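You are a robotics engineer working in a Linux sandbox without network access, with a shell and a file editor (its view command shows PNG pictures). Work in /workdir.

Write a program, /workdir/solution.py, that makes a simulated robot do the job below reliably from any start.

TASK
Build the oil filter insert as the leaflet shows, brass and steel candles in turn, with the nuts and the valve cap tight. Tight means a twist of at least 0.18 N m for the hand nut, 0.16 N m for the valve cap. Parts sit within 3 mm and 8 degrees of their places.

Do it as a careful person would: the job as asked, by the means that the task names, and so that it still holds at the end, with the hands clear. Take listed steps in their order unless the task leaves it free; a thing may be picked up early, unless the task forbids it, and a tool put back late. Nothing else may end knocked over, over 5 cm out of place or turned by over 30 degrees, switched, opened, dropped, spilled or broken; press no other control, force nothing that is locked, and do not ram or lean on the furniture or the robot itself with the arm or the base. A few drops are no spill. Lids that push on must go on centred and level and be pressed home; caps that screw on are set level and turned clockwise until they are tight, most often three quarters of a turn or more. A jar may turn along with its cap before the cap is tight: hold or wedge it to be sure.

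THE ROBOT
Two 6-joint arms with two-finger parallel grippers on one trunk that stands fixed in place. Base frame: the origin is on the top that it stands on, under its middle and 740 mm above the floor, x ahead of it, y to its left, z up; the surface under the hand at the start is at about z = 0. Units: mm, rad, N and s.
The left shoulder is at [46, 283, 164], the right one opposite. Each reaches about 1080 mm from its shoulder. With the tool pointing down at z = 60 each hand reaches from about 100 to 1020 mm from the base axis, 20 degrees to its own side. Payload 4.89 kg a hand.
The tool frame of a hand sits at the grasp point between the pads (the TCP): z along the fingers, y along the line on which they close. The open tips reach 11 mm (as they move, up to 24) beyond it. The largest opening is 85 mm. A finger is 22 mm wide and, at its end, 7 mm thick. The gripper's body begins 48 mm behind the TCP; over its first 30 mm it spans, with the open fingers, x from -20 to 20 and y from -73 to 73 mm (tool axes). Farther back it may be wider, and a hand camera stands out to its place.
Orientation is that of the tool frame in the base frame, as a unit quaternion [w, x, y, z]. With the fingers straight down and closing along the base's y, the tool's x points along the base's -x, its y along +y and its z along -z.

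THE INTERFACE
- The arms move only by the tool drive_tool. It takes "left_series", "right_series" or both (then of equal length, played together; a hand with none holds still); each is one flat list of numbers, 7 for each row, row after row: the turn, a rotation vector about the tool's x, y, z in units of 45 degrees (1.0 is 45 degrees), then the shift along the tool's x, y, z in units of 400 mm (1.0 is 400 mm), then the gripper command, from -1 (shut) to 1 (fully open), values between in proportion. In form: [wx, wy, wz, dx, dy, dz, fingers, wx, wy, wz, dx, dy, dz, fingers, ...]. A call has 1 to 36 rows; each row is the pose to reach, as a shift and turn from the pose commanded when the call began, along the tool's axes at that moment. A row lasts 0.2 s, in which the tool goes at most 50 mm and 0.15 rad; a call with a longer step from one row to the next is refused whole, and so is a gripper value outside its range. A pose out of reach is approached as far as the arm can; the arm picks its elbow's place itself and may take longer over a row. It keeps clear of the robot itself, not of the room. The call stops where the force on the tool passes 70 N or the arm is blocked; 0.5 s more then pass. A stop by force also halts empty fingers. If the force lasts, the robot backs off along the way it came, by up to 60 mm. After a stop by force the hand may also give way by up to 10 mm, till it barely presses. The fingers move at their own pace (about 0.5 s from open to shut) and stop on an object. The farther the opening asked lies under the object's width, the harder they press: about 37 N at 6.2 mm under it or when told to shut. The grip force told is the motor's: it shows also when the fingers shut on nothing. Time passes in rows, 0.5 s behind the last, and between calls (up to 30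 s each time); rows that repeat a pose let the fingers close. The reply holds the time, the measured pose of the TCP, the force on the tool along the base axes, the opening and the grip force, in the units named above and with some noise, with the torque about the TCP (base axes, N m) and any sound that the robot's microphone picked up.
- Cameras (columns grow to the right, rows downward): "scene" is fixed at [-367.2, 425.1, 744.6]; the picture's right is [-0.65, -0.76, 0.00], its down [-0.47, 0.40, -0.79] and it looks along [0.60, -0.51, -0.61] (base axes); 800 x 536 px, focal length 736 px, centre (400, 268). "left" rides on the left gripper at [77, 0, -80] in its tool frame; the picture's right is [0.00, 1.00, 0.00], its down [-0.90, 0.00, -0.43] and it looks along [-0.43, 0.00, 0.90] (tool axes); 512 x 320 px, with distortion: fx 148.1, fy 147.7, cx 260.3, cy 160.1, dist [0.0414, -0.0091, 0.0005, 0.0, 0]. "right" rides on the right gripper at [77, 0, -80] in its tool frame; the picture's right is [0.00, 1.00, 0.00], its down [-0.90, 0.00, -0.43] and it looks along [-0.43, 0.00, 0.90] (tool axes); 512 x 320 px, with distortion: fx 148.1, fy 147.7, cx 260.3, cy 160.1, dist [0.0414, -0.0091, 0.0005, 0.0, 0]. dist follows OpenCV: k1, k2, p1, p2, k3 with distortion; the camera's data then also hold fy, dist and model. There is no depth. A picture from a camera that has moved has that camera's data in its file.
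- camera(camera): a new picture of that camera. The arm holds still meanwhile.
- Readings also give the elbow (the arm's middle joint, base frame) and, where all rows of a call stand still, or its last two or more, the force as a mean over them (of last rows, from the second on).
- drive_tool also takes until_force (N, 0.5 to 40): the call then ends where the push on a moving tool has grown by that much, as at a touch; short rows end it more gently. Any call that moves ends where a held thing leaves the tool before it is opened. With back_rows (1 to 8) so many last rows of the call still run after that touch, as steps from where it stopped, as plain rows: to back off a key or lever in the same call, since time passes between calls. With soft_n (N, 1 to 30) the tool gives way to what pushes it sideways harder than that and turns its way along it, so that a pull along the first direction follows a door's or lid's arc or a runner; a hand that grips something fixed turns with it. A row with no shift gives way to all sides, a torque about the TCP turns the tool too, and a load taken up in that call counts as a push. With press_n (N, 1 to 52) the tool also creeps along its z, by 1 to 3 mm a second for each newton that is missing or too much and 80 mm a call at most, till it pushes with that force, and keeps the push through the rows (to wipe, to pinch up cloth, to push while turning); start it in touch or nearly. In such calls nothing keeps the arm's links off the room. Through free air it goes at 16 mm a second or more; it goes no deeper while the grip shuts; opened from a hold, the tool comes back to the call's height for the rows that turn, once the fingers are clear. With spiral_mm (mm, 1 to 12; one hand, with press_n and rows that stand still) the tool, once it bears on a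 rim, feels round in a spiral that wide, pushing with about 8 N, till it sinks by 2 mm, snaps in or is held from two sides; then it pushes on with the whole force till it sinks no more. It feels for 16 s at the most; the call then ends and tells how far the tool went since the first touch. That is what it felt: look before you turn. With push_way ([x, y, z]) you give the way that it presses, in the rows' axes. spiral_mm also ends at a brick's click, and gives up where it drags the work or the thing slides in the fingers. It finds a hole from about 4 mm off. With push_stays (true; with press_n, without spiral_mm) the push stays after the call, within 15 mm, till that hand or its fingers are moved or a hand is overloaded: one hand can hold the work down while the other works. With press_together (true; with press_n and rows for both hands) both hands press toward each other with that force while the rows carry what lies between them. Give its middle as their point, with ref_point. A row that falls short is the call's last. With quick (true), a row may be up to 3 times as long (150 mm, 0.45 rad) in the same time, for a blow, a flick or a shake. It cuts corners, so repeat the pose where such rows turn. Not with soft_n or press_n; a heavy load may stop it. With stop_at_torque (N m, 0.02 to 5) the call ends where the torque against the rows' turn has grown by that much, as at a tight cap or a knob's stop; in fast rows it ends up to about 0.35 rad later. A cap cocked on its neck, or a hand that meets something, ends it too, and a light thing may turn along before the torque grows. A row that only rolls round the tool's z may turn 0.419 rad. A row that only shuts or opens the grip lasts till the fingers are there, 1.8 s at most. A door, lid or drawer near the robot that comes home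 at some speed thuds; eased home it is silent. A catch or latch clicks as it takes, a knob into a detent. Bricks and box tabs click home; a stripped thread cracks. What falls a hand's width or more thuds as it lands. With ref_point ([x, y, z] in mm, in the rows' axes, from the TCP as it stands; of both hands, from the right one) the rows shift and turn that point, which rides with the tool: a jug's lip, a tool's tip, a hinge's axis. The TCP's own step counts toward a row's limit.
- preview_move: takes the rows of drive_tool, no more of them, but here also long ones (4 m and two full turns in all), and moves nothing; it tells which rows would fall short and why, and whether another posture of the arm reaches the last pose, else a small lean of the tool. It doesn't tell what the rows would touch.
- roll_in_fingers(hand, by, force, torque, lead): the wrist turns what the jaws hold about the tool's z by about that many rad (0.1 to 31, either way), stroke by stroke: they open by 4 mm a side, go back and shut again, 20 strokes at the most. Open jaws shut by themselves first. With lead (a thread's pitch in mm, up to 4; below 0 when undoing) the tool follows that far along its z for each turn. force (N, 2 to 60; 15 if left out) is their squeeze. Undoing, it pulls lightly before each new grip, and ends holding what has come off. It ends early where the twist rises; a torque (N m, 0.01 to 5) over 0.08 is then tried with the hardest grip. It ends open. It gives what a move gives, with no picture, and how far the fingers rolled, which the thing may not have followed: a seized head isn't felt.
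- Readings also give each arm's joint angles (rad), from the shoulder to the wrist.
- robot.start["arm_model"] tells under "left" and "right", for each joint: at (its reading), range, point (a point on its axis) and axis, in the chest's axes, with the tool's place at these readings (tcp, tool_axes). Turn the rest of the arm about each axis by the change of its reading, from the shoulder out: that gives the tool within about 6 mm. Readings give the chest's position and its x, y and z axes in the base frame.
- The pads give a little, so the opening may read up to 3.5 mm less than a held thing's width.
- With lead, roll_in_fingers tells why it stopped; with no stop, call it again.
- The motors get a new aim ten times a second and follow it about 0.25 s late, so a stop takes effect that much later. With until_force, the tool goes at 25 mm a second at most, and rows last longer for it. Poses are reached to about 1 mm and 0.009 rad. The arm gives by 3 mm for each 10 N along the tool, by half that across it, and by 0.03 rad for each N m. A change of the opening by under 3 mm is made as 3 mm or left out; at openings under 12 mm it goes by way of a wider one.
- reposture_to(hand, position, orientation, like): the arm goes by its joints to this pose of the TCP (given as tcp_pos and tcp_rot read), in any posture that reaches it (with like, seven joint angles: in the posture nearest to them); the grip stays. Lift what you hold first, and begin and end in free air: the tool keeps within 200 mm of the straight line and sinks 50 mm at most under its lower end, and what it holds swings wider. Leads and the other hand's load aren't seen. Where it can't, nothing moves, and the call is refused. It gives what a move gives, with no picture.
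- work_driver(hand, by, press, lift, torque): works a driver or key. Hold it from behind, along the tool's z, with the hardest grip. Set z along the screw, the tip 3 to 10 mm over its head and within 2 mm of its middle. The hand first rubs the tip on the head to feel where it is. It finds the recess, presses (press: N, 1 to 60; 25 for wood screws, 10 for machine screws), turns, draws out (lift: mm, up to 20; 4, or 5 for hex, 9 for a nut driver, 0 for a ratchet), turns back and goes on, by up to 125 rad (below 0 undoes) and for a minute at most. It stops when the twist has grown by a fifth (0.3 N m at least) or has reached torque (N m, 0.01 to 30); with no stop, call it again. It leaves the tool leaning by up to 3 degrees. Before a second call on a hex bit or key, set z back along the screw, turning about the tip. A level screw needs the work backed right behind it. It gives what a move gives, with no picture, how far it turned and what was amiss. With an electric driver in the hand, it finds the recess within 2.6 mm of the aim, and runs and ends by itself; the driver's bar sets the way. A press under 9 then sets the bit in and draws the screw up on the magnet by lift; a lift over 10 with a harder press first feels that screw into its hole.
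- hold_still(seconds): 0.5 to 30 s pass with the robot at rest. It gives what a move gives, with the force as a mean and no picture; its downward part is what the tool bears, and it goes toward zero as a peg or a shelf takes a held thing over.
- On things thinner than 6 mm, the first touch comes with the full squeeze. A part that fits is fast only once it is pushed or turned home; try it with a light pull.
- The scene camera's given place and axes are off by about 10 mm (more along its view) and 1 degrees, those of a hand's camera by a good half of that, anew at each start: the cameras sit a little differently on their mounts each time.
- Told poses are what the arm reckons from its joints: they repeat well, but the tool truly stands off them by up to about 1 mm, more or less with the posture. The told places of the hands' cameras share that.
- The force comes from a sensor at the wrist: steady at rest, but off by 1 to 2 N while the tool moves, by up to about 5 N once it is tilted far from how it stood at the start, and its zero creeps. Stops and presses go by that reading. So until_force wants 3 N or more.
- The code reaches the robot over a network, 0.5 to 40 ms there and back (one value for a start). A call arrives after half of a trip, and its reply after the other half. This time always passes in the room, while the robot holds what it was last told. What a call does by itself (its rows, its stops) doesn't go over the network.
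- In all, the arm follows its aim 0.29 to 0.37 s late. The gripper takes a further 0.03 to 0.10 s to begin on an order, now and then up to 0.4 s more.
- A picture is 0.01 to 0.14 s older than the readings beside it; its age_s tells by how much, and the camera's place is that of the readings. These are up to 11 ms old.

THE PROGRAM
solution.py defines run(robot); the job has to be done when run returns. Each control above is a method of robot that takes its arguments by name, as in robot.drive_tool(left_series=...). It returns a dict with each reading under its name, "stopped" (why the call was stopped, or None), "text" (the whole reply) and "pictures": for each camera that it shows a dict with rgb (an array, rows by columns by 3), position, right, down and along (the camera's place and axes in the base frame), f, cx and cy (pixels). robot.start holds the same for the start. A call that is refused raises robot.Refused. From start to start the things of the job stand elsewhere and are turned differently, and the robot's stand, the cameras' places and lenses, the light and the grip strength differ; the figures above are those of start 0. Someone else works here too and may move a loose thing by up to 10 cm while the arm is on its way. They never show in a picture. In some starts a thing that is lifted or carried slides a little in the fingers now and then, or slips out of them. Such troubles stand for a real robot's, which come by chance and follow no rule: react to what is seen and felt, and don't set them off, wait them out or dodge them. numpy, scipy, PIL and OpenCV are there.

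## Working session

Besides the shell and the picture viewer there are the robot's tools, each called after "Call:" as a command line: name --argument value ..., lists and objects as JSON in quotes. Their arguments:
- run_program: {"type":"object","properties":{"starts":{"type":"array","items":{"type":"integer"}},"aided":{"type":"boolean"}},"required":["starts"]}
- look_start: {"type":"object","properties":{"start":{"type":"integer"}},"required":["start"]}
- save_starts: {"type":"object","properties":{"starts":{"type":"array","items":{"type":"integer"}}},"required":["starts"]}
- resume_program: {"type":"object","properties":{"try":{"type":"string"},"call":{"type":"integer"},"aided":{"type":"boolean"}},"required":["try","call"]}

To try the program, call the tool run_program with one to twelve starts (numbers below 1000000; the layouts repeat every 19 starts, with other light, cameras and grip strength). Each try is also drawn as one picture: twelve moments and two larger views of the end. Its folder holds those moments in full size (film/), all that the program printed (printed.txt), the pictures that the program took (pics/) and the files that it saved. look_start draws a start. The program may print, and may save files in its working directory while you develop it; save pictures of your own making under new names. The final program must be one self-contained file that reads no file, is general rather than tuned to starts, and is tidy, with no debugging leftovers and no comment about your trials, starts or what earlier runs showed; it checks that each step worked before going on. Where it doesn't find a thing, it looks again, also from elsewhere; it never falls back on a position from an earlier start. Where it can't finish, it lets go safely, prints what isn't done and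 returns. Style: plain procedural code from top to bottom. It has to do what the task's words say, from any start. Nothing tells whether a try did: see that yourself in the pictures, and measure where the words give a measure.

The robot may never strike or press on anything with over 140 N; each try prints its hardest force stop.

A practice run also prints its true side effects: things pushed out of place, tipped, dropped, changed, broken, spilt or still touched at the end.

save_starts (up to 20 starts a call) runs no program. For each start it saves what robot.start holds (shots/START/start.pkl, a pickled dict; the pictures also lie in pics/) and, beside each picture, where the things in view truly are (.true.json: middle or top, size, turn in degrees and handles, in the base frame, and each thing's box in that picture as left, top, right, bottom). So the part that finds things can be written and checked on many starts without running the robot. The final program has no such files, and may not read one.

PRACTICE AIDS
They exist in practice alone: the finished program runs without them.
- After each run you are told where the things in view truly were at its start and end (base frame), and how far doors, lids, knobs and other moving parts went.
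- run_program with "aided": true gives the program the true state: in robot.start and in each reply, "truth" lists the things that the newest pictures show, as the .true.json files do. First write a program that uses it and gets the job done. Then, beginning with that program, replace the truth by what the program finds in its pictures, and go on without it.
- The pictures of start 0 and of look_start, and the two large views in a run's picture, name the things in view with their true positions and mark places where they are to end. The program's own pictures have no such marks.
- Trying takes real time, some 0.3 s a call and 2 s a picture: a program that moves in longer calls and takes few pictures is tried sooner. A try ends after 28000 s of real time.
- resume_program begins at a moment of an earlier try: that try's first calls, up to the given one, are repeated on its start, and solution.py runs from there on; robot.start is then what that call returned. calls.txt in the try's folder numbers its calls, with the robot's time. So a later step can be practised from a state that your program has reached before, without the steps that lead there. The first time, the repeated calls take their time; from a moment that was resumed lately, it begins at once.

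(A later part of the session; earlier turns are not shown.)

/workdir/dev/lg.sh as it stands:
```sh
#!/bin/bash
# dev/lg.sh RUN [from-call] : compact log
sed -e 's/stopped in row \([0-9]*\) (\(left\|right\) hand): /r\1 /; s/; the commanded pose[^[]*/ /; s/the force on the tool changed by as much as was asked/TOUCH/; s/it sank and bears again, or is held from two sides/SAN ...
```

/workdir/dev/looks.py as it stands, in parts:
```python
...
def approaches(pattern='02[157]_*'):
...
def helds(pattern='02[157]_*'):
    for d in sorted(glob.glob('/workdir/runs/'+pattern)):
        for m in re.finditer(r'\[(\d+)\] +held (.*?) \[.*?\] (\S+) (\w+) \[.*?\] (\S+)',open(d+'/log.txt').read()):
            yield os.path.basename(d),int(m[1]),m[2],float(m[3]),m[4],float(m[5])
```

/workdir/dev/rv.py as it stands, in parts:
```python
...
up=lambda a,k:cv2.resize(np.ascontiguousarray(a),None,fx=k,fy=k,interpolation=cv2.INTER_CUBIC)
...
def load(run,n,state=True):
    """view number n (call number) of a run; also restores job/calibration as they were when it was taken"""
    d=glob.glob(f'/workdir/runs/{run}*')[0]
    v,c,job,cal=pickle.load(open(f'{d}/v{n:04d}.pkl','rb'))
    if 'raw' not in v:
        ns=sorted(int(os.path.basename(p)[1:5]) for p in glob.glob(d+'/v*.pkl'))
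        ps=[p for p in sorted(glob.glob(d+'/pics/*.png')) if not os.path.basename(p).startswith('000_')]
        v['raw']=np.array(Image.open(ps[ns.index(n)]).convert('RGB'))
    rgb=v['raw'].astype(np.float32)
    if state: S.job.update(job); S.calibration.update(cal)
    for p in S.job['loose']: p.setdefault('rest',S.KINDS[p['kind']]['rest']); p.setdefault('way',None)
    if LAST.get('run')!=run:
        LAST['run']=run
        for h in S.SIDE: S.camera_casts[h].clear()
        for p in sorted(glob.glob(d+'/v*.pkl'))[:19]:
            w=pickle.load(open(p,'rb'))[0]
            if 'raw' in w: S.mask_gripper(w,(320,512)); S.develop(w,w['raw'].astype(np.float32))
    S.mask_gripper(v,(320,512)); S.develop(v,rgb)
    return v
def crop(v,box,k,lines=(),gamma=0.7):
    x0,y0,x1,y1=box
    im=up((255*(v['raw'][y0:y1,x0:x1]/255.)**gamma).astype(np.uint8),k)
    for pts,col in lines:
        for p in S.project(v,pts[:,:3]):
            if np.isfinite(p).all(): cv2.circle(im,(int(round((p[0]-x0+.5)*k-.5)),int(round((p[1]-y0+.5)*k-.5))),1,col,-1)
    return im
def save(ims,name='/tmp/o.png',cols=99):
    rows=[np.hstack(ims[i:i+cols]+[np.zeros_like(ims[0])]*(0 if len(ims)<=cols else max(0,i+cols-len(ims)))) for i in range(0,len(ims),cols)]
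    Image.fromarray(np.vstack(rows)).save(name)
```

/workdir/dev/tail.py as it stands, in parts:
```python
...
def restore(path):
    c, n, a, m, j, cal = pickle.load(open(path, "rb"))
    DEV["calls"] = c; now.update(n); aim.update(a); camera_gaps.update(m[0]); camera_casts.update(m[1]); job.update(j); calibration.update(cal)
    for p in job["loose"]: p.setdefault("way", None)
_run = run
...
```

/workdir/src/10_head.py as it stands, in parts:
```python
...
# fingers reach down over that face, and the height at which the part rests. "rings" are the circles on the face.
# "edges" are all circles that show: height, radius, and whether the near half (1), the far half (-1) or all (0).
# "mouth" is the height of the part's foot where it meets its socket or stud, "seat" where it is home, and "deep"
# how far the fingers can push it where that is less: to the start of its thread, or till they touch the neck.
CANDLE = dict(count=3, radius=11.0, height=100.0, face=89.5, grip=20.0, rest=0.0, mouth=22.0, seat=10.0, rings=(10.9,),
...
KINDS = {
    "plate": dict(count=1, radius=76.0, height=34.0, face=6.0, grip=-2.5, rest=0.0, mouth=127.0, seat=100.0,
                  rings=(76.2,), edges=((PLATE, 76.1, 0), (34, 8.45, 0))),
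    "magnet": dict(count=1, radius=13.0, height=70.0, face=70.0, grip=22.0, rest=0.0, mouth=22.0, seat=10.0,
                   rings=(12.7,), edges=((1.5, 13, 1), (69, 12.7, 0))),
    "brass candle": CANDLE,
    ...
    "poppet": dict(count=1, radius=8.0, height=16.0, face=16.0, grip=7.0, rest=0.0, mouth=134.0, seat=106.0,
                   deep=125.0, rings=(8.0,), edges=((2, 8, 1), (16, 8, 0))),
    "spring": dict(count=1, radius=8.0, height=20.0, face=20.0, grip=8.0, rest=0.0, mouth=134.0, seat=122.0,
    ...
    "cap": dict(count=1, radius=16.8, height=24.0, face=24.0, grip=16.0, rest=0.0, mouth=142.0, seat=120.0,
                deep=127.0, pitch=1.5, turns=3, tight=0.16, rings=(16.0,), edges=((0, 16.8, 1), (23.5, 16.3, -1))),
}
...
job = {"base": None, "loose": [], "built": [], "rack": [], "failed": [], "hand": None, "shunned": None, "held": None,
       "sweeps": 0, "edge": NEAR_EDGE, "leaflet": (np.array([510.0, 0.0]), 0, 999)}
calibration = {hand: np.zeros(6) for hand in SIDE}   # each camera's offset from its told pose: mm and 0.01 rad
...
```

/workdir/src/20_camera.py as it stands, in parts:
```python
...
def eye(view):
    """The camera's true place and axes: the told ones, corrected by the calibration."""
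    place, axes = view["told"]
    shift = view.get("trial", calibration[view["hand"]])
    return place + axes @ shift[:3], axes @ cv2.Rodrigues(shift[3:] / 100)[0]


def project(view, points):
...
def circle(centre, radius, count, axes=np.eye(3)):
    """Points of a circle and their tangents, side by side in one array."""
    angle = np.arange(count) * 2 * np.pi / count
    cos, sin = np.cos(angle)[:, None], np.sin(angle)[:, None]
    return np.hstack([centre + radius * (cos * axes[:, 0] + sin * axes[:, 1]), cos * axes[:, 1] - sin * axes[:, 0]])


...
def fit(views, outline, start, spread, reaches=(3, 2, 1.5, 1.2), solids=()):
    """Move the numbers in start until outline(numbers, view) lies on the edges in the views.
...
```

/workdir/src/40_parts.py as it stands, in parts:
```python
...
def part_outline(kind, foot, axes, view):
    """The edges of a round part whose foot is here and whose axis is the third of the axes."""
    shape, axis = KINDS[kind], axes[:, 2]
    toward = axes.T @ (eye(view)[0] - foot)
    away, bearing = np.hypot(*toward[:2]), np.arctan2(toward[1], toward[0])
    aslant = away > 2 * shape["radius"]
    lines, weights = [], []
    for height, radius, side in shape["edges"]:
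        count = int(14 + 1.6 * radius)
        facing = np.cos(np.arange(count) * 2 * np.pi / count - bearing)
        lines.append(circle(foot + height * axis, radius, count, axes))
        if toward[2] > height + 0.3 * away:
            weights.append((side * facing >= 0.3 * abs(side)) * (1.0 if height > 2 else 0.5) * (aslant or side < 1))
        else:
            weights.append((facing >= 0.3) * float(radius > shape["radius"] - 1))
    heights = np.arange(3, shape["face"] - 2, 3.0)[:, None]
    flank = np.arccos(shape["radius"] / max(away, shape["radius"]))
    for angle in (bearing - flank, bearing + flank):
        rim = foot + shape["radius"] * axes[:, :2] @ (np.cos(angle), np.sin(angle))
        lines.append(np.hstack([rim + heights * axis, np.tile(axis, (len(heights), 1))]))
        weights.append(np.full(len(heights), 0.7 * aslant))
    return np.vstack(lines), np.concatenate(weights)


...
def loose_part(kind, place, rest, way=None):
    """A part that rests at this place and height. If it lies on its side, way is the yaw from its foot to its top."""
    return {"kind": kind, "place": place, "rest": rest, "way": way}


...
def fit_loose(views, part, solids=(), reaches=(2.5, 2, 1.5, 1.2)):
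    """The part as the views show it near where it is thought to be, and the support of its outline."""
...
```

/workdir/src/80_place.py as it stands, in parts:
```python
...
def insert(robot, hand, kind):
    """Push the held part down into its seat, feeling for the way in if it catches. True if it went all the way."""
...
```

```bash
cd /workdir; W=190 dev/lg.sh 027_start41 555 680 | grep -v "preview" | head -50; echo ------; W=190 dev/lg.sh 027_start56 724 830 | grep -v preview | head -50
```

```text
[557] == checkpoint cp17.pkl clock 910.50 real 1630
[558] grasp poppet [310.25 241.42] None left [-9.88 0. 0. ] 28.00 score 14.93 refused 0
[560] seen [-0.37 0.2 ] None 0.92
[562] seen [0.29 0.05] None 0.86
[564] shut 15.80 35.90 [ 1.61 0. 32.4 ]
[566] place poppet None -6 gap 21.60
[568] held poppet [-0.09 -0.05 -0.12 0. -0. 0. ] 0.39 SLID [ 0.22 0.03 10.57 -0.04 -8.59 0. ] 0.74
[568] PLACE FAILED 15.80 [ 283.1 -137.8 191. ]
[573] set down {'kind': 'poppet', 'place': array([180., 40.]), 'rest': 0.0, 'way': None} [186.15 40.75 42.61 7.02 8.71 0.05] [180.04 39.95 -2.89] True
[577] grasp poppet [180. 40.] None left [-52.98 0. 0. ] 28.00 score 14.60 refused 0
[579] seen [-5.35 -4.13] None 0.29
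[581] seen [ 2.58 -0.93] None 0.17
[581] PICK FAILED False 27.70
[596] found poppet [158.31 33.98] 0.00 None 0.73
[596] stock: missing {}
[597] grasp poppet [158.31 33.98] None left [-186.21 0. 0. ] 28.00 score 14.11 refused 0
[599] seen [ 0.36 -0.01] None 0.71
[601] seen [ 0.67 -0.7 ] None 0.43
[603] PICK FAILED True 0.00
[618] found poppet [159.38 43.53] 0.00 None 0.72
[618] stock: missing {}
[619] grasp poppet [159.38 43.53] None left [64.76 0. 0. ] 28.00 score 13.44 refused 0
[621] seen [-0.27 -1.73] None 0.85
[623] seen [-0.49 -1.3 ] None 0.49
[625] shut 15.80 35.60 [-0.37 0. 33.7 ]
[627] place poppet None 64 gap 21.20
[629] held poppet [ 0.04 -0.08 0.18 0. 0.01 0. ] 0.22 SLID [ 0.1 -0.17 8.16 -0.04 9.23 0. ] 0.68
[629] PLACE FAILED 15.80 [ 281.2 -138.8 191.8]
[633] EXTRA {'heard': 'thud'}
[633] stop left [178.05 36.12 71.55 67.02 -9.01 0.17] [177.2 36.4 151.6] r7 the held thing left the tool [-0.2, -0.7, 0.7]
[633] set down {'kind': 'poppet', 'place': array([180., 40.]), 'rest': 0.0, 'way': None} [178.05 36.12 41.55 67.02 -9.01 0.17] [179.27 40.04 110.04] False
[637] DROPPED
[649] found poppet [252.07 97.84] 0.00 None 0.64
[649] stock: missing {}
[650] grasp poppet [252.07 97.84] None left [-188.43 0. 0. ] 28.00 score 14.00 refused 0
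[652] seen [1.78 0.41] None 0.73
[654] seen [2.55 0.87] None 0.48
[656] PICK FAILED True 18.70
[671] found poppet [254.85 99.37] 0.00 None 0.73
[671] stock: missing {}
[672] grasp poppet [254.85 99.37] None left [-37.95 0. 0. ] 28.00 score 14.10 refused 0
[674] seen [-1.3 0.67] None 0.68
[676] seen [-2.34 0.48] None 0.40
[678] PICK FAILED True 19.10
------
[724] seated spring [ 333.02 -128.57 122. ] 0.82
[724] filter [-0.32 -0.15 0.29] 0.83
[724] == checkpoint cp19.pkl clock 1199.10 real 1993
[725] grasp cap [167.08 178.28] None right [17.21 0. 0. ] 45.60 score 14.60 refused 0
[727] seen [1.23 0.58] None 0.80
[729] seen [ 0.6 -1.18] None 0.80
[731] shut 33.50 40.10 [ 0.86 -0. 31.3 ]
[733] place cap None 87 gap 15.20
[734] stop right [ 332.69 -127.8 189.3 87.42 0.13 0.1 ] [172.8 171.2 187.9] r5 the held thing left the tool [-0.4, -1.2, 0.0]
[736] DROPPED
[748] found cap [195.53 118.18] 0.00 None 0.67
[748] stock: missing {}
[749] grasp cap [195.53 118.18] None right [62. 0. 0.] 45.60 score 14.07 refused 0
[751] seen [-0.05 2.42] None 0.98
[753] seen [ 0.74 -0.1 ] None 0.63
[755] shut 34.10 40.00 [-0.38 0. 31. ]
[757] place cap None 87 gap 15.20
[759] held cap [ 0.06 0.14 -0.14 0. 0.04 0. ] 0.86 other [ 0.1 0.12 -0.29 0.06 1.27 0. ] 0.86
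[759] filter [-0.22 -0.44 0.23] 0.75
[760] off [ 332.96 -128.89 146.44]
[761] stop right [ 332.64 -129.45 156.86 87.42 0.05 -0.06] [ 332.8 -129.1 172.9] r8 TOUCH [-1.1, -0.7, 1.4]
[761] first [ 332.68 -128.79 142.04] [-1.1, -0.7, 1.4]
[762] EXTRA {'the right tool went since the first touch': [-0.1, -0.4, -0.7]}
[762] SPIRAL None [ 332.66 -129. 141.34] [0.2, 0.2, 7.0] 1269.50
[763] stop right [ 332.7 -129.4 155.86 88.54 -0.16 0.16] [ 333.1 -129.7 171.3] r3 TOUCH [0.0, -0.1, -0.8]
[763] second [ 332.84 -129.43 140.44] [0.0, -0.1, -0.8]
[763] PLACE FAILED 34.10 [ 333.1 -129.7 171.3]
[768] stop right [180.13 -40.3 27.86 82.98 0.05 -0.06] [180.4 -40.3 28.9] r18 TOUCH [-0.2, -1.0, 1.2]
[768] set down {'kind': 'cap', 'place': array([180., -40.]), 'rest': 0.0, 'way': None} [180.13 -40.3 30.86 82.98 0.05 -0.06] [180.3 -39.98 -1.96] True
[772] grasp cap [180. -40.] None right [52.98 0. 0. ] 45.60 score 14.80 refused 0
[774] seen [ 0.22 -0.94] None 0.93
[776] seen [1.08 0.88] None 0.76
[778] shut 34.10 39.90 [ 0.4 -0. 31.1]
[780] place cap None 87 gap 15.20
[782] held cap [ 0.08 0.14 -0.05 -0. 0.05 0. ] 0.84 other [ 0.1 0.13 -0.18 -0.05 1.39 0. ] 0.89
[782] filter [ 0.08 -0.08 0.1 ] 0.75
[783] off [ 332.59 -129.63 146.55]
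[784] stop right [ 332.72 -128.78 157.05 87.37 -0.05 0. ] [ 333.3 -128.9 173.1] r8 TOUCH [-0.3, -0.6, 1.4]
[784] first [ 333.09 -129.43 142.05] [-0.3, -0.6, 1.4]
[785] EXTRA {'the right tool went since the first touch': [0.1, -0.6, -0.8]}
[785] SPIRAL None [ 333.42 -129.72 141.25] [0.1, 0.5, 9.2] 1321.70
[786] stop right [ 333.4 -129.4 156.05 87. -0.33 0.32] [ 333. -129.5 172.4] r3 TOUCH [0.8, -0.6, 0.8]
[786] second [ 333.06 -129.77 141.35] [0.8, -0.6, 0.8]
[786] PLACE FAILED 34.10 [ 333. -129.5 172.4]
[791] stop right [180.19 -39.56 28.05 82.98 -0.05 0. ] [179.8 -40.6 30.6] r18 TOUCH [-0.9, -0.6, 0.6]
[791] set down {'kind': 'cap', 'place': array([180., -40.]), 'rest': 0.0, 'way': None} [180.19 -39.56 31.05 82.98 -0.05 0. ] [179.42 -41.24 -0.45] True
[795] grasp cap [180. -40.] None right [52.98 0. 0. ] 45.60 score 14.80 refused 0
[797] seen [-0.66 -1.89] None 0.93
[799] seen [0.43 0.36] None 0.75
[801] shut 34.10 39.70 [-0.11 -0. 31.1 ]
```

```bash
cd /workdir; cat > /tmp/h.py <<'E'
import sys; sys.path.insert(0,'/workdir/dev')
from looks import *
import collections
by=collections.defaultdict(list)
for h in helds(): by[h[2]].append(h)
for k,v in by.items():
    s=np.array([h[3] for h in v]); b=np.array([h[5] for h in v])
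    print(k,len(v),'support pct',np.percentile(s,[0,5,25,50,100]),'gain',np.percentile(b-s,[50,90,99,100]),'slid',[(h[0],h[1],h[3],h[5]) for h in v if h[4]=='SLID' or h[3]<=0.25])
print([(h[0][4:],h[1],h[3],h[5]) for h in by['poppet']])
E
python3 /tmp/h.py
```

```text
magnet 56 support pct [0.46 0.53 0.59 0.66 0.94] gain [0.02 0.12 0.18 0.2 ] slid []
brass candle 171 support pct [0.44 0.8  0.86 0.9  0.97] gain [0.01 0.03 0.15 0.53] slid [('021_start20', 107, 0.44, 0.97), ('021_start20', 128, 0.65, 0.95)]
steel candle 166 support pct [0.44 0.73 0.83 0.86 0.97] gain [0.01 0.03 0.08 0.21] slid []
spacer 83 support pct [0.39 0.65 0.77 0.83 0.96] gain [0.02 0.09 0.35 0.51] slid [('027_start40', 279, 0.39, 0.7), ('027_start56', 223, 0.43, 0.94)]
plate 27 support pct [0.14 0.77 0.86 0.91 0.95] gain [0.01 0.03 0.06 0.07] slid [('021_start20', 345, 0.14, 0.21)]
washer 78 support pct [0.33 0.57 0.67 0.74 0.88] gain [0.03 0.06 0.16 0.21] slid []
nut 72 support pct [0.3  0.35 0.48 0.53 0.88] gain [0.04 0.19 0.31 0.36] slid []
poppet 23 support pct [0.16 0.23 0.48 0.6  0.89] gain [0.14 0.28 0.44 0.46] slid [('027_start41', 568, 0.39, 0.74), ('027_start41', 629, 0.22, 0.68), ('027_start41', 768, 0.16, 0.41)]
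spring 21 support pct [0.36 0.42 0.59 0.66 0.78] gain [0.04 0.13 0.23 0.23] slid [('021_start25', 616, 0.36, 0.59)]
cap 28 support pct [0.77 0.78 0.84 0.91 0.98] gain [0.03 0.07 0.1  0.11] slid []
[('start25', 580, 0.51, 0.65), ('start26', 582, 0.6, 0.65), ('start28', 575, 0.61, 0.86), ('start30', 628, 0.88, 0.84), ('start31', 563, 0.78, 0.75), ('start20', 591, 0.88, 0.88), ('start23', 570, 0.72, 0.97), ('start27', 656, 0.45, 0.66), ('start33', 693, 0.83, 0.89), ('start34', 600, 0.63, 0.6), ('start35', 573, 0.45, 0.56), ('start36', 610, 0.77, 0.8), ('start38', 604, 0.8, 0.8), ('start40', 647, 0.61, 0.79), ('start41', 568, 0.39, 0.74), ('start41', 629, 0.22, 0.68), ('start41', 768, 0.16, 0.41), ('start43', 549, 0.89, 0.89), ('start44', 545, 0.54, 0.78), ('start45', 556, 0.34, 0.63), ('start47', 642, 0.53, 0.59), ('start51', 680, 0.59, 0.83), ('start56', 699, 0.55, 0.79)]
```

```bash
cd /workdir; cat > /tmp/h2.py <<'E'
import sys; sys.path.insert(0,'/workdir/dev')
from looks import *
ims=[]
for run,c in [('027_start41',568),('027_start45',556),('027_start43',549),('027_start56',699),('027_start51',680),('027_start41',629)]:
    v=load(run,c); h=S.job['held']; tool,axes=v['tool']
    foot,own=h['taken']
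    line,w=S.part_outline('poppet',tool+axes@foot,axes@own,v)
    p=S.project(v,line[:,:3]).mean(0).astype(int)
    box=(p[0]-24,p[1]-24,p[0]+24,p[1]+24)
    ims.append(crop(v,box,7)); ims.append(crop(v,box,7,[(line[w>0],(255,0,0))]))
save(ims,cols=4)
E
python3 /tmp/h2.py
```

```text
(no output)
```

View /tmp/o.png

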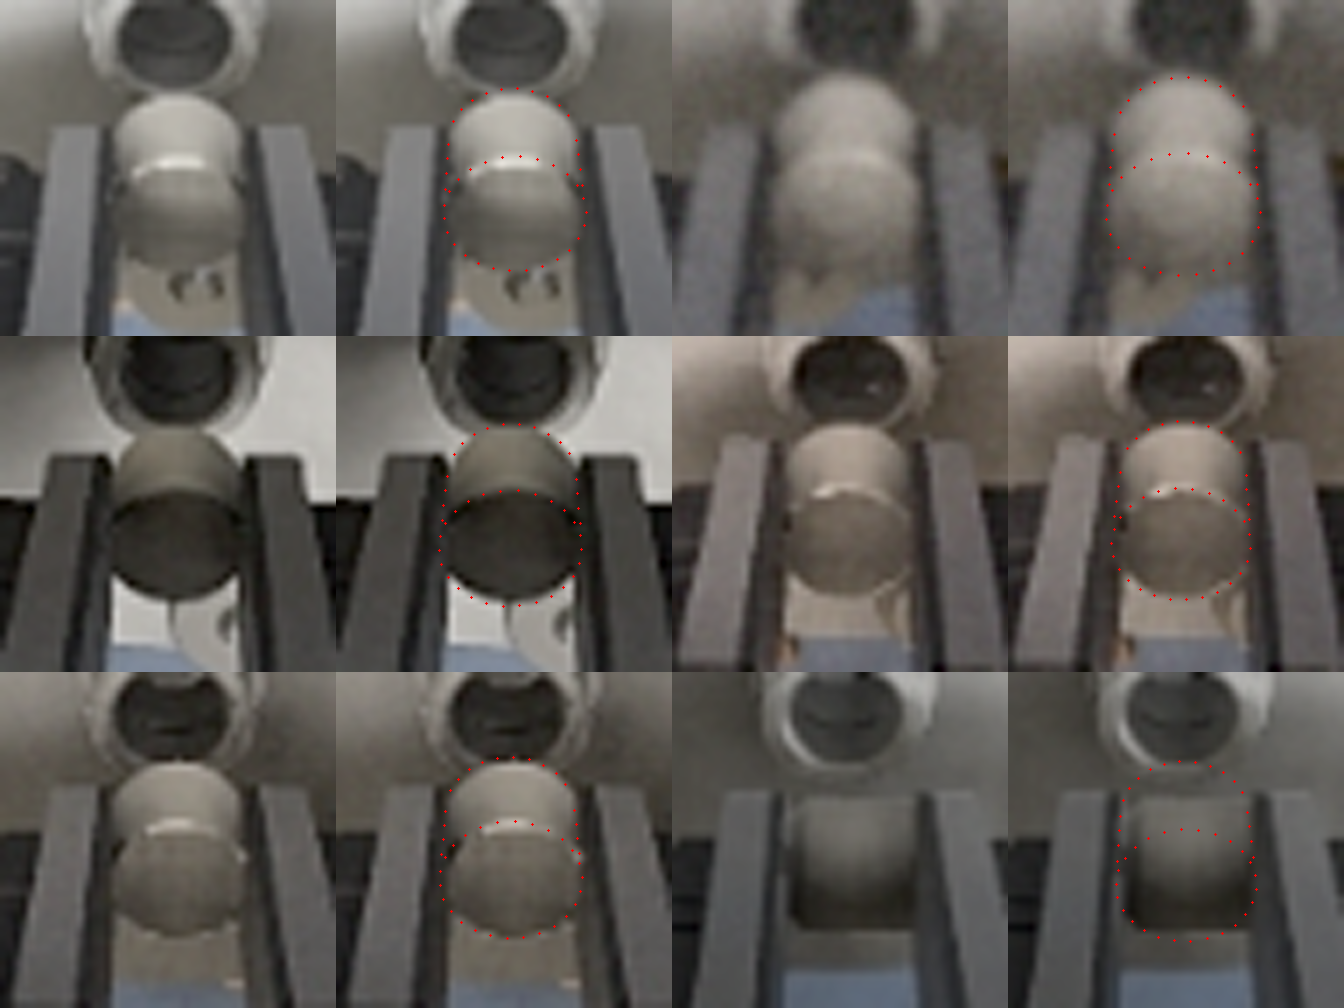

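```bash
cd /workdir; cat > /tmp/h3.py <<'E'
import sys; sys.path.insert(0,'/workdir/dev')
from looks import *
import copy
kind=sys.argv[1]
H=[]
for run,c,k,s,f,b in helds():
    if k==kind and f!='SLID' or (run,c)==('027_start41',568) and kind=='poppet':
        if run=='027_start56' and c>740: continue
        v=load(run,c); H.append((v,copy.deepcopy(S.job['held']),copy.deepcopy(S.calibration)))
A=[]
for a in approaches():
    if a['kind']==kind and a['way'] is None and a['sup'][1]>0.55 and not (a['run']=='027_start56' and a['calls'][0]>740):
        v=load(a['run'],a['calls'][1]); A.append((v,S.loose_part(kind,a['place'],0.0),copy.deepcopy(S.calibration)))
print(len(H),len(A))
from scipy.spatial.transform import Rotation
def score(edges):
    S.KINDS[kind]['edges']=edges
    hs=[];aa=[]
    for v,h,cal in H:
        S.calibration.update(cal); tool,axes=v['tool']; foot,own=h['taken']
        hs.append(S.fit([v],lambda ch,view:S.part_outline(kind,tool+axes@(foot+ch),axes@own,view),np.zeros(3),(.3,.5,.6),(3,2,1.5,1.2,1.2))[1])
    for v,p,cal in A:
        S.calibration.update(cal); aa.append(S.fit_loose([v],p)[1])
    return np.percentile(hs,[0,25,50]),np.mean(hs),np.percentile(aa,[0,25,50]),np.mean(aa)
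for e in eval(sys.argv[2]): print(e,*score(e))
E
python3 /tmp/h3.py poppet "[((2,8,1),(16,8,0))]+[((hb,8,1),(16,rn,1),(16,rf,-1)) for hb in (2.7,3.5) for rn in (7.4,7.7) for rf in (7.5,7.8)]+[((hb,rb,1),(16,r,0)) for hb,rb in ((2.7,7.7),(3.2,7.9),(4,8)) for r in (7.4,7.6,7.8)]"
```

```text
22 20
((2, 8, 1), (16, 8, 0)) [0.21 0.48 0.6 ] 0.6125689820873128 [0.57 0.77 0.84] 0.8177568339685696
((2.7, 8, 1), (16, 7.4, 1), (16, 7.5, -1)) [0.22 0.7  0.78] 0.754038315806546 [0.4  0.68 0.73] 0.7435089232531283
((2.7, 8, 1), (16, 7.4, 1), (16, 7.8, -1)) [0.19 0.7  0.82] 0.7449185739349857 [0.44 0.69 0.72] 0.7454483936766534
((2.7, 8, 1), (16, 7.7, 1), (16, 7.5, -1)) [0.2  0.63 0.79] 0.7299218395198603 [0.42 0.69 0.72] 0.7443005011136276
((2.7, 8, 1), (16, 7.7, 1), (16, 7.8, -1)) [0.22 0.64 0.76] 0.7224642922645248 [0.46 0.72 0.78] 0.7675898578208147
((3.5, 8, 1), (16, 7.4, 1), (16, 7.5, -1)) [0.3  0.64 0.69] 0.7081589039717922 [0.4  0.61 0.66] 0.6861806822844145
((3.5, 8, 1), (16, 7.4, 1), (16, 7.8, -1)) [0.26 0.64 0.74] 0.7142853989437886 [0.34 0.68 0.72] 0.7391962512195731
((3.5, 8, 1), (16, 7.7, 1), (16, 7.5, -1)) [0.25 0.64 0.71] 0.6944300923748432 [0.45 0.68 0.74] 0.7402243233937391
((3.5, 8, 1), (16, 7.7, 1), (16, 7.8, -1)) [0.29 0.67 0.72] 0.7134428903295291 [0.47 0.75 0.81] 0.795234437917357
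((2.7, 7.7, 1), (16, 7.4, 0)) [0.26 0.66 0.73] 0.7251958184756213 [0.37 0.55 0.64] 0.6458161031053757
((2.7, 7.7, 1), (16, 7.6, 0)) [0.32 0.64 0.76] 0.7240041691210659 [0.45 0.69 0.77] 0.749786295379223
((2.7, 7.7, 1), (16, 7.8, 0)) [0.22 0.66 0.71] 0.7205186093795957 [0.47 0.78 0.83] 0.8226497471442868
((3.2, 7.9, 1), (16, 7.4, 0)) [0.3  0.67 0.7 ] 0.7130012495782627 [0.37 0.55 0.62] 0.6304905000836567
((3.2, 7.9, 1), (16, 7.6, 0)) [0.26 0.62 0.74] 0.7182104587854906 [0.43 0.67 0.76] 0.7294758151706783
((3.2, 7.9, 1), (16, 7.8, 0)) [0.23 0.67 0.71] 0.7124380297561109 [0.5  0.76 0.83] 0.8156962077073151
((4, 8, 1), (16, 7.4, 0)) [0.3  0.54 0.58] 0.609724815216794 [0.37 0.54 0.6 ] 0.6035501391674889
((4, 8, 1), (16, 7.6, 0)) [0.29 0.57 0.64] 0.6408802362933659 [0.4  0.65 0.71] 0.7140440228472185
((4, 8, 1), (16, 7.8, 0)) [0.29 0.58 0.67] 0.6596259879694334 [0.48 0.73 0.81] 0.8092971349403439
```

```bash
cd /workdir; cat > /tmp/h4.py <<'E'
import sys; sys.path.insert(0,'/workdir/dev')
from looks import *
ims=[]
for a in approaches('027_start41'):
    if a['kind']=='poppet':
        v=load(a['run'],a['calls'][1]); print(a['calls'],a['place'],a['way'],a['sup'],a['grasp'])
        p=S.project(v,np.r_[a['place'],8][None])[0].astype(int)
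        ims.append(crop(v,(p[0]-22,p[1]-22,p[0]+22,p[1]+22),6))
for a in list(approaches('027_start56'))[-7:]:
    if a['kind']=='cap':
        v=load(a['run'],a['calls'][1]); print(a['calls'],a['place'],a['way'],a['sup'],a['grasp'])
        p=S.project(v,np.r_[a['place'],12][None])[0].astype(int)
        ims.append(crop(v,(p[0]-33,p[1]-33,p[0]+33,p[1]+33),4))
save(ims[:15],cols=5)
E
python3 /tmp/h4.py
```

```text
[560, 562] [310.17 241.67] None [0.92, 0.86] [-9.88  0.    0.  ]
[579, 581] [177.23  34.94] None [0.29, 0.17] [-52.98   0.     0.  ]
[599, 601] [159.34  33.27] None [0.71, 0.43] [-186.21    0.      0.  ]
[621, 623] [158.62  40.5 ] None [0.85, 0.49] [64.76  0.    0.  ]
[652, 654] [256.4   99.12] None [0.73, 0.48] [-188.43    0.      0.  ]
[674, 676] [251.21 100.52] None [0.68, 0.4] [-37.95   0.     0.  ]
[696, 698] [257.1   99.89] None [0.7, 0.5] [-127.99   15.      0.  ]
[718, 720] [252.66  98.27] None [0.85, 0.67] [51.8 15.   0. ]
[740, 742] [254.92  90.13] None [0.75, 0.29] [-169.27    0.      0.  ]
[760, 762] [248.22  92.24] None [0.64, 0.43] [-39.28   0.     0.  ]
[797, 799] [179.77 -41.53] None [0.93, 0.75] [52.98  0.    0.  ]
[820, 822] [180.36 -40.21] None [0.84, 0.69] [52.98  0.    0.  ]
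[843, 845] [181.14 -40.42] None [0.94, 0.71] [52.98  0.    0.  ]
[866, 868] [179.94 -40.59] None [0.86, 0.74] [52.98  0.    0.  ]
[889, 891] [180.   -40.76] None [0.95, 0.7] [52.98  0.    0.  ]
[912, 914] [180.13 -41.15] None [0.88, 0.71] [52.98  0.    0.  ]
[935, 937] [180.07 -40.89] None [0.88, 0.74] [52.98  0.    0.  ]
```

View /tmp/o.png

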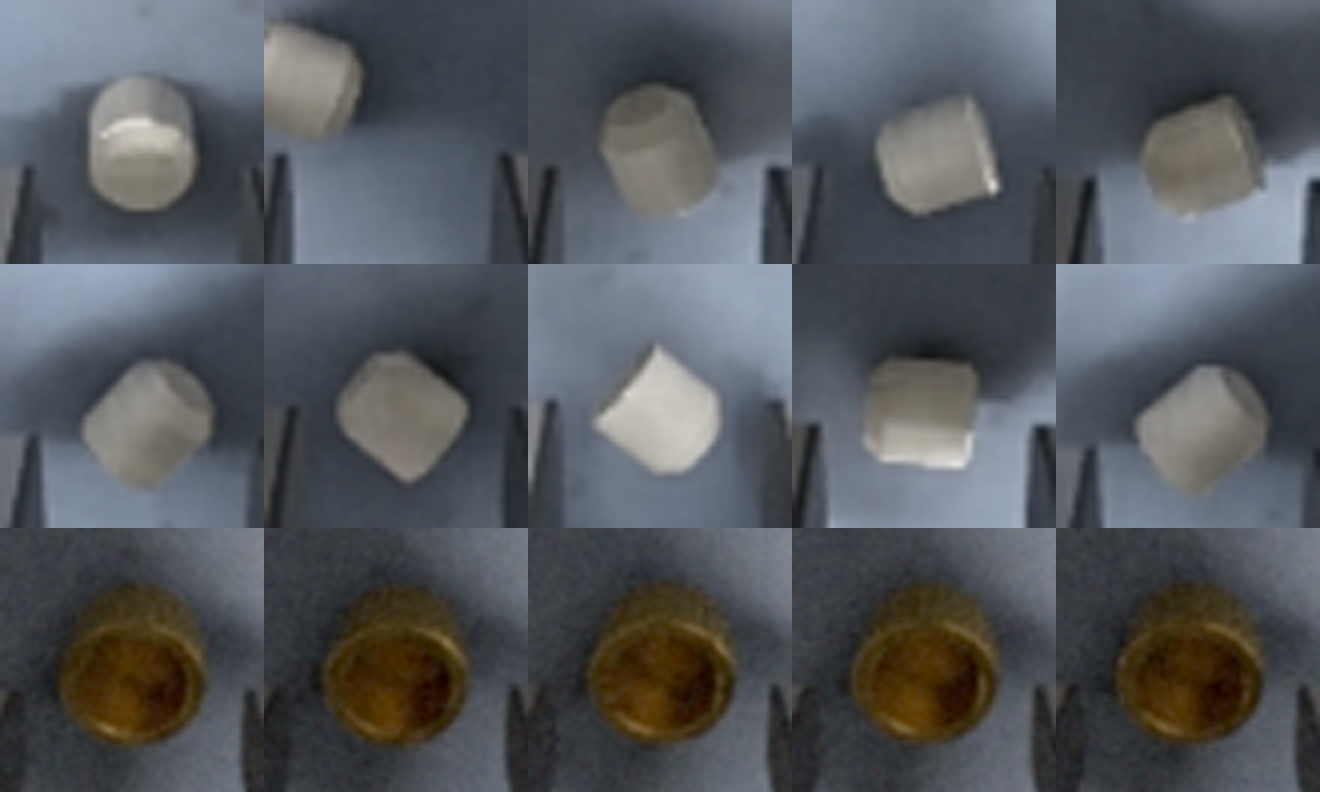

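```bash
cd /workdir; cp -r src /tmp/src_027; grep -n "way" src/*.py | grep -v "way = route\|\*way\|hand, way)" | cut -c1-170
```

```text
src/40_parts.py:8:    away, bearing = np.hypot(*toward[:2]), np.arctan2(toward[1], toward[0])
src/40_parts.py:9:    aslant = away > 2 * shape["radius"]
src/40_parts.py:15:        if toward[2] > height + 0.3 * away:
src/40_parts.py:20:    flank = np.arccos(shape["radius"] / max(away, shape["radius"]))
src/40_parts.py:42:def loose_part(kind, place, rest, way=None):
src/40_parts.py:43:    """A part that rests at this place and height. If it lies on its side, way is the yaw from its foot to its top."""
src/40_parts.py:44:    return {"kind": kind, "place": place, "rest": rest, "way": way}
src/40_parts.py:50:    if part["way"] is None:
src/40_parts.py:52:    axes = spun(part["way"])[:, ::-1] * (-1, 1, 1)
src/40_parts.py:59:        return {**part, "place": part["place"] + change[:2], "way": None if part["way"] is None else part["way"] + change[2]}
src/40_parts.py:62:                          np.zeros(3), (5, 5, 8 * (part["way"] is not None)), reaches, solids)
src/40_parts.py:121:    edges, ways = np.zeros((2, *maps["cos"].shape))
src/40_parts.py:122:    for way in range(0, 180, 5):
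src/40_parts.py:123:        along, aside = abs(spots @ heading(way)) - shape["face"] / 2, abs(spots @ heading(way + 90)) - 1.05 * shape["radius"]
src/40_parts.py:126:        score = cv2.filter2D(np.dstack([maps["cos"], maps["sin"]]) @ heading(2 * way), -1, pattern, borderType=cv2.BORDER_CONSTANT)
src/40_parts.py:127:        edges, ways = np.maximum(edges, score), np.where(score > edges, way, ways)
src/40_parts.py:131:    return edges, colours * ramp(body["blue"], 0.9, 0.5) * ramp(band_mean(level(0), "blue", 20, 50), 0.1, 0.4), ways
src/40_parts.py:142:        for rest, edges, colours, ways in options:
src/40_parts.py:150:                for way in [None] if ways is None else [ways[cell], ways[cell] + 180]:
src/40_parts.py:151:                    part, support = fit_loose(nearest_views(views, grid[cell]), loose_part(kind, grid[cell], rest, way), taken,
src/40_parts.py:152:                                              (2, 1.5, 1.2) if way is None else (4, 3, 2, 1.5, 1.2))
src/40_parts.py:153:                    doubt = 0.8 if way is not None and shape["face"] < 30 else 1.0
src/40_parts.py:174:            log("   found", part["kind"], part["place"], part["rest"], part["way"], score)
src/50_motion.py:51:def between(start, waypoints, step, turn):
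src/50_motion.py:52:    """Poses along the waypoints, at most so many mm and degrees apart."""
src/50_motion.py:54:    for end in waypoints:
src/50_motion.py:62:    """Drive a hand through the waypoints. True if it got there with nothing stopping it."""
src/50_motion.py:63:    poses = between(aim[hand]["pose"], waypoints, step, 7.5)
src/50_motion.py:103:    """The pose at this height on the way down to a pose: straight over it, or back along the hand's lean beside a column."""
src/50_motion.py:109:    """Waypoints to a pose by way of a height that clears the work and stays under the parked hand."""
src/50_motion.py:114:    way = [first, near, far, last, pose]
src/50_motion.py:118:    away = middle[:2] - shoulder(hand)
src/50_motion.py:119:    if 0 < share < 1 and np.linalg.norm(away) < 300:
src/50_motion.py:120:        middle[:2] = shoulder(hand) + away * 300 / np.linalg.norm(away)
src/50_motion.py:121:        way.insert(2, middle)
src/50_motion.py:122:    return [point for k, point in enumerate(way) if np.abs(point - ([start] + way)[k]).max() > 0.01] or [pose]
src/50_motion.py:125:def reachable(robot, hand, waypoints):
src/50_motion.py:126:    """Whether the arm can follow the waypoints, and keeps off the room and the other arm with all that it carries."""
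src/50_motion.py:130:    if any(clearance(hand, pose, hull, solids) < -1 for pose in between(waypoints[0], waypoints, 30, 15)[1:]):
src/50_motion.py:131:        log("  no room on the way", hand, waypoints[-1])
src/50_motion.py:134:        poses = between(aim[hand]["pose"], waypoints, 150, 30)
src/50_motion.py:149:    """High over the table, with the upper arm upright and its housing turned away from the work."""
src/50_motion.py:158:    """Make this the working hand; the other one gets out of its way."""
src/50_motion.py:168:# ---------------------------------------------------------------- what stands in the way
src/50_motion.py:200:    if part["way"] is None:
src/50_motion.py:266:    """The least gap between the arm with this hull, at this pose and on the way down to it, and the things round it."""
src/60_survey.py:23:    away = np.minimum(spot, (520, 900)) - shoulder(hand)
src/60_survey.py:24:    return shoulder(hand) + away * np.clip(np.linalg.norm(away), least, 720) / np.linalg.norm(away)
src/70_pick.py:15:    if part["way"] is None:
src/70_pick.py:20:                       yaw + (part["way"] - yaw + 90) % 180 - 90, pitch)
src/70_pick.py:32:    if part["way"] is None:
src/70_pick.py:34:    return [yaw for yaw in part["way"] + np.arange(-720, 721, 360 if pitch else 180) if abs(yaw - middle) < 165]
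src/70_pick.py:39:    long = part["way"] is not None and KINDS[part["kind"]]["face"] > 50
src/70_pick.py:62:        options += [option for part in parts for option in grasp_options(part, standing if part["way"] is None else lying)]
src/70_pick.py:71:                log("grasp", part["kind"], part["place"], part["way"], hand, np.array(grasp), width, "score", score, "refused", len(refused))
src/70_pick.py:78:    """Come down round a part in two looks. Gives the views, or None if the part isn't there or the way is blocked."""
src/70_pick.py:87:        log(" seen", seen["place"] - part["place"], seen["way"], support)
src/80_place.py:4:def carrying_pose(place, z, yaw, way=None):
src/80_place.py:5:    """The tool's pose at about this yaw that rests the held part at this place and height: upright, or lying along a way."""
src/80_place.py:7:    foot, own = part_pose(loose_part(held["kind"], place, z, way))
src/80_place.py:45:                    yield part, [carrying_pose(spot, 0, yaw, part["way"]), grasp_pose(part, raising, RAISING)]
src/80_place.py:136:    """Push the held part down into its seat, feeling for the way in if it catches. True if it went all the way."""
src/90_run.py:27:    """Put down what is still held, take the hands away and tell how the job stands."""
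```

```bash
cd /workdir; python3 - <<'E'
import re
p='src/10_head.py'; s=open(p).read()
s=s.replace('''# "edges" are all circles that show: height, radius, and whether the near half (1), the far half (-1) or all (0).
''','''# "edges" are all circles that show: height, radius, and whether the near half (1), the far half (-1) or all (0).
# "under" are those that show from the foot's side, for the short parts that have a right way up.
''')
s=s.replace('''deep=125.0, rings=(8.0,), edges=((2, 8, 1), (16, 8, 0))),''','''deep=125.0, rings=(8.0,), edges=((2.7, 7.9, 1), (16, 7.75, 0)),
                   under=((0, 5.5, 0), (2.7, 8, -1), (16, 7.75, 1))),''')
s=s.replace('''rings=(16.0,), edges=((0, 16.8, 1), (23.5, 16.3, -1))),''','''rings=(16.0,), edges=((0, 16.8, 1), (23.5, 16.3, -1)),
                under=((0, 12.3, 0), (0, 16.3, -1), (23.5, 16.6, 1))),''')
open(p,'w').write(s)
p='src/40_parts.py'; s=open(p).read()
old=s[s.index('    lines, weights = [], []\n    for height, radius, side in shape["edges"]:'):s.index('    heights = np.arange(3')]
new='''    under = "under" in shape and toward[2] < shape["face"] / 2 + 0.6 * away
    lines, weights = [], []
    for height, radius, side in shape["under" if under else "edges"]:
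        count = int(14 + 1.6 * radius)
        facing = np.cos(np.arange(count) * 2 * np.pi / count - bearing)
        lines.append(circle(foot + height * axis, radius, count, axes))
        if (height - toward[2] if under else toward[2] - height) > 0.3 * away:
            weights.append((side * facing >= 0.3 * abs(side)) * (1.0 if height > 2 or under else 0.5) * (aslant or side < 1))
        else:
            weights.append((facing >= 0.3) * float(radius > shape["radius"] - 2.8))
'''
s=s.replace(old,new)
s=s.replace('''def loose_part(kind, place, rest, way=None):
    """A part that rests at this place and height. If it lies on its side, way is the yaw from its foot to its top."""
    return {"kind": kind, "place": place, "rest": rest, "way": way}''','''def loose_part(kind, place, rest, way=None, flipped=False):
    """A part that rests at this place and height. If it lies on its side, way is the yaw from its foot to its top."""
    return {"kind": kind, "place": place, "rest": rest, "way": way, "flipped": flipped}''')
s=s.replace('''    if part["way"] is None:
        return spot, np.eye(3)
''','''    if part["flipped"]:
        return spot + (0, 0, shape["face"]), np.diag([1.0, -1, -1])
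    if part["way"] is None:
        return spot, np.eye(3)
''')
open(p,'w').write(s)
for p in ('dev/rv.py',):
    s=open(p).read()
    s=s.replace("p.setdefault('way',None)","p.setdefault('way',None); p.setdefault('flipped',False)")
    open(p,'w').write(s)
p='dev/tail.py'; s=open(p).read()
s=s.replace('''p.setdefault("way", None)''','''p.setdefault("way", None); p.setdefault("flipped", False)''')
open(p,'w').write(s)
E
./build.sh dev/tail.py
cat > /tmp/att.py <<'E'
import sys; sys.path.insert(0,'/workdir/dev')
from looks import *
import time
kinds=sys.argv[1].split(',')
for a in approaches():
    if a['kind'] in kinds:
        v=load(a['run'],a['calls'][1]); k=a['kind']; R=(4,3,2,1.5,1.2)
        t=time.time()
        st=S.fit_loose([v],S.loose_part(k,a['place'],0.0),(),R)
        fl=S.fit_loose([v],S.loose_part(k,a['place'],0.0,None,True),(),R)
        ly=sorted([S.fit_loose([v],S.loose_part(k,a['place'],0.0,w),(),R) for w in range(0,360,20)],key=lambda f:-f[1])
        rev=[f for f in ly if abs((f[0]['way']-ly[0][0]['way']+180)%360-180)>135][0]
        oth=[f for f in ly if 30<abs((f[0]['way']-ly[0][0]['way']+180)%360-180)<135][0]
        print(k,a['run'][4:],a['calls'][1],a['way'],'stand %.2f flip %.2f lie %.2f (%d) rev %.2f other %.2f'%(st[1],fl[1],ly[0][1],ly[0][0]['way'],rev[1],oth[1]),ly[0][0]['place'],'t %.1f'%(time.time()-t))
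E
python3 /tmp/att.py poppet,cap
```

```text
poppet start20 571 None stand 0.73 flip 0.52 lie 0.55 (136) rev 0.53 other 0.49 [617.38  75.81] t 0.2
poppet start20 585 None stand 0.86 flip 0.59 lie 0.61 (115) rev 0.56 other 0.48 [380.58 178.87] t 0.2
cap start20 620 None stand 0.96 flip 0.59 lie 0.45 (287) rev 0.39 other 0.33 [ 98.04 -85.98] t 0.3
poppet start23 564 None stand 0.62 flip 0.54 lie 0.63 (144) rev 0.56 other 0.57 [454.39 176.34] t 0.3
cap start23 598 None stand 0.95 flip 0.57 lie 0.50 (177) rev 0.40 other 0.31 [565.79 237.94] t 0.2
poppet start27 650 None stand 0.83 flip 0.56 lie 0.62 (186) rev 0.57 other 0.53 [293.95 135.44] t 0.2
cap start27 684 None stand 0.86 flip 0.51 lie 0.57 (139) rev 0.40 other 0.35 [229.62 128.46] t 0.2
poppet start32 624 None stand 0.79 flip 0.56 lie 0.60 (344) rev 0.42 other 0.55 [161.92 401.62] t 0.2
poppet start33 667 None stand 0.05 flip 0.10 lie 0.19 (21) rev 0.15 other 0.16 [ 96.7  192.53] t 0.2
poppet start33 687 None stand 0.81 flip 0.60 lie 0.65 (160) rev 0.57 other 0.56 [111.03 134.89] t 0.2
cap start33 721 None stand 0.83 flip 0.46 lie 0.46 (145) rev 0.39 other 0.45 [ 390.06 -164.6 ] t 0.1
poppet start34 594 None stand 0.61 flip 0.52 lie 0.65 (145) rev 0.62 other 0.57 [225.32  -6.02] t 0.2
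cap start34 629 None stand 0.92 flip 0.54 lie 0.68 (132) rev 0.46 other 0.44 [379.17  59.5 ] t 0.2
poppet start35 567 None stand 0.86 flip 0.66 lie 0.68 (160) rev 0.56 other 0.59 [409.43 112.48] t 0.2
cap start35 601 None stand 0.92 flip 0.55 lie 0.64 (166) rev 0.45 other 0.35 [316.05 223.73] t 0.2
poppet start36 584 None stand 0.11 flip 0.14 lie 0.21 (59) rev 0.14 other 0.19 [248.23  83.05] t 0.2
poppet start36 604 None stand 1.00 flip 0.47 lie 0.66 (11) rev 0.64 other 0.55 [286.7  42.8] t 0.1
cap start36 640 None stand 0.94 flip 0.59 lie 0.60 (137) rev 0.50 other 0.35 [485.99  35.29] t 0.2
poppet start38 598 None stand 0.77 flip 0.53 lie 0.70 (249) rev 0.59 other 0.59 [188.38  14.74] t 0.2
cap start38 633 None stand 0.84 flip 0.48 lie 0.51 (164) rev 0.43 other 0.32 [167.13 -97.06] t 0.2
poppet start40 641 None stand 0.63 flip 0.50 lie 0.58 (83) rev 0.55 other 0.52 [ 82.62 106.04] t 0.2
cap start40 677 None stand 0.94 flip 0.56 lie 0.54 (173) rev 0.41 other 0.41 [551.1  460.75] t 0.2
poppet start41 562 None stand 0.78 flip 0.69 lie 0.68 (168) rev 0.65 other 0.59 [312.84 241.14] t 0.2
poppet start41 581 None stand 0.18 flip 0.20 lie 0.32 (331) rev 0.25 other 0.30 [177.93  34.98] t 0.2
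poppet start41 601 None stand 0.48 flip 0.46 lie 0.74 (194) rev 0.52 other 0.54 [158.31  34.54] t 0.2
poppet start41 623 None stand 0.49 flip 0.30 lie 0.66 (-1) rev 0.55 other 0.55 [158.34  44.4 ] t 0.2
poppet start41 654 None stand 0.43 flip 0.49 lie 0.61 (283) rev 0.42 other 0.48 [252.52  98.64] t 0.2
poppet start41 676 None stand 0.46 flip 0.29 lie 0.78 (282) rev 0.54 other 0.55 [255.17 100.1 ] t 0.2
poppet start41 698 None stand 0.38 flip 0.31 lie 0.62 (196) rev 0.44 other 0.54 [256.88  98.44] t 0.2
poppet start41 720 None stand 0.45 flip 0.33 lie 0.81 (279) rev 0.46 other 0.57 [254.51  99.2 ] t 0.2
poppet start41 742 None stand 0.38 flip 0.40 lie 0.66 (273) rev 0.52 other 0.49 [252.22  91.24] t 0.2
poppet start41 762 None stand 0.34 flip 0.41 lie 0.78 (274) rev 0.46 other 0.44 [252.87  91.48] t 0.2
poppet start43 543 None stand 0.80 flip 0.53 lie 0.61 (284) rev 0.58 other 0.57 [148.34 -35.76] t 0.2
cap start43 578 None stand 0.73 flip 0.42 lie 0.41 (280) rev 0.34 other 0.34 [ 73.06 211.17] t 0.2
cap start43 592 None stand 0.85 flip 0.55 lie 0.48 (314) rev 0.46 other 0.38 [177.47  43.71] t 0.2
poppet start44 539 None stand 0.81 flip 0.60 lie 0.65 (1) rev 0.62 other 0.50 [478.54 237.11] t 0.2
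cap start44 574 None stand 0.83 flip 0.52 lie 0.64 (94) rev 0.52 other 0.35 [335.82 278.05] t 0.2
poppet start45 550 None stand 0.63 flip 0.48 lie 0.61 (347) rev 0.58 other 0.53 [327.36 390.99] t 0.2
cap start45 585 None stand 0.90 flip 0.51 lie 0.53 (180) rev 0.38 other 0.40 [291.78 308.33] t 0.2
poppet start47 636 None stand 0.84 flip 0.48 lie 0.70 (0) rev 0.65 other 0.54 [238.48 221.89] t 0.2
cap start47 671 None stand 0.92 flip 0.53 lie 0.63 (147) rev 0.43 other 0.52 [531.22 159.66] t 0.3
poppet start51 660 None stand 0.82 flip 0.31 lie 0.61 (340) rev 0.49 other 0.58 [161.96 400.71] t 0.1
poppet start51 674 None stand 0.84 flip 0.50 lie 0.66 (21) rev 0.61 other 0.59 [460.94 399.97] t 0.2
cap start51 722 None stand 0.80 flip 0.51 lie 0.50 (120) rev 0.50 other 0.37 [116.66 132.93] t 0.2
poppet start56 693 None stand 0.86 flip 0.61 lie 0.69 (156) rev 0.64 other 0.53 [574.52 101.3 ] t 0.2
cap start56 729 None stand 0.82 flip 0.53 lie 0.52 (198) rev 0.39 other 0.43 [174.14 178.92] t 0.2
cap start56 753 None stand 0.63 flip 0.66 lie 0.51 (235) rev 0.50 other 0.42 [193.29 116.59] t 0.2
cap start56 776 None stand 0.77 flip 0.65 lie 0.51 (241) rev 0.46 other 0.50 [179.84 -43.41] t 0.2
cap start56 799 None stand 0.77 flip 0.72 lie 0.53 (239) rev 0.48 other 0.45 [177.82 -44.83] t 0.2
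cap start56 822 None stand 0.68 flip 0.67 lie 0.53 (45) rev 0.51 other 0.44 [176.58 -43.73] t 0.2
cap start56 845 None stand 0.67 flip 0.61 lie 0.53 (221) rev 0.49 other 0.50 [177.29 -43.44] t 0.2
cap start56 868 None stand 0.73 flip 0.67 lie 0.51 (206) rev 0.50 other 0.48 [176.51 -43.1 ] t 0.2
cap start56 891 None stand 0.67 flip 0.68 lie 0.49 (52) rev 0.49 other 0.42 [176.71 -44.69] t 0.3
cap start56 914 None stand 0.74 flip 0.65 lie 0.49 (208) rev 0.41 other 0.47 [176.81 -43.94] t 0.2
cap start56 937 None stand 0.74 flip 0.70 lie 0.49 (55) rev 0.48 other 0.43 [177.31 -45.14] t 0.2
```

```bash
cd /workdir; cat > /tmp/ring.py <<'E'
import sys; sys.path.insert(0,'/workdir/dev')
from looks import *
def inner(views,part,r):
    top=np.r_[part['place'],S.KINDS[part['kind']]['face']]
    return S.fit(views,lambda at,view:(S.circle(at,r,36),np.ones(36)),top,(0.4,0.4,0.4),(1.5,1.2))[1]
for a in approaches():
    if a['kind']=='cap':
        v=load(a['run'],a['calls'][1]); st=S.fit_loose([v],S.loose_part('cap',a['place'],0.0))
        print(a['run'][4:],a['calls'][1],np.array([inner([v],st[0],r) for r in (11.5,12,12.3,12.6,13)]))
E
python3 /tmp/ring.py
```

```text
start20 620 [0.1  0.05 0.05 0.11 0.1 ]
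start23 598 [0.15 0.02 0.01 0.01 0.01]
start27 684 [0.01 0.04 0.05 0.03 0.04]
start33 721 [0.08 0.06 0.04 0.02 0.  ]
start34 629 [0.07 0.07 0.06 0.02 0.05]
start35 601 [0.05 0.07 0.1  0.12 0.13]
start36 640 [0.08 0.07 0.06 0.02 0.03]
start38 633 [0.01 0.04 0.02 0.02 0.01]
start40 677 [0.06 0.07 0.04 0.11 0.06]
start43 578 [0.02 0.07 0.07 0.03 0.06]
start43 592 [0.05 0.07 0.06 0.05 0.08]
start44 574 [0.08 0.08 0.07 0.06 0.06]
start45 585 [0.12 0.07 0.02 0.02 0.05]
start47 671 [0.07 0.09 0.1  0.2  0.12]
start51 722 [0.09 0.06 0.08 0.15 0.08]
start56 729 [0.19 0.09 0.07 0.05 0.18]
start56 753 [0.43 0.54 0.61 0.7  0.3 ]
start56 776 [0.49 0.57 0.43 0.33 0.46]
start56 799 [0.46 0.48 0.59 0.68 0.5 ]
start56 822 [0.37 0.48 0.58 0.68 0.61]
start56 845 [0.48 0.5  0.56 0.64 0.61]
start56 868 [0.47 0.44 0.57 0.69 0.32]
start56 891 [0.45 0.37 0.46 0.72 0.56]
start56 914 [0.44 0.49 0.54 0.64 0.55]
start56 937 [0.53 0.54 0.58 0.65 0.39]
```

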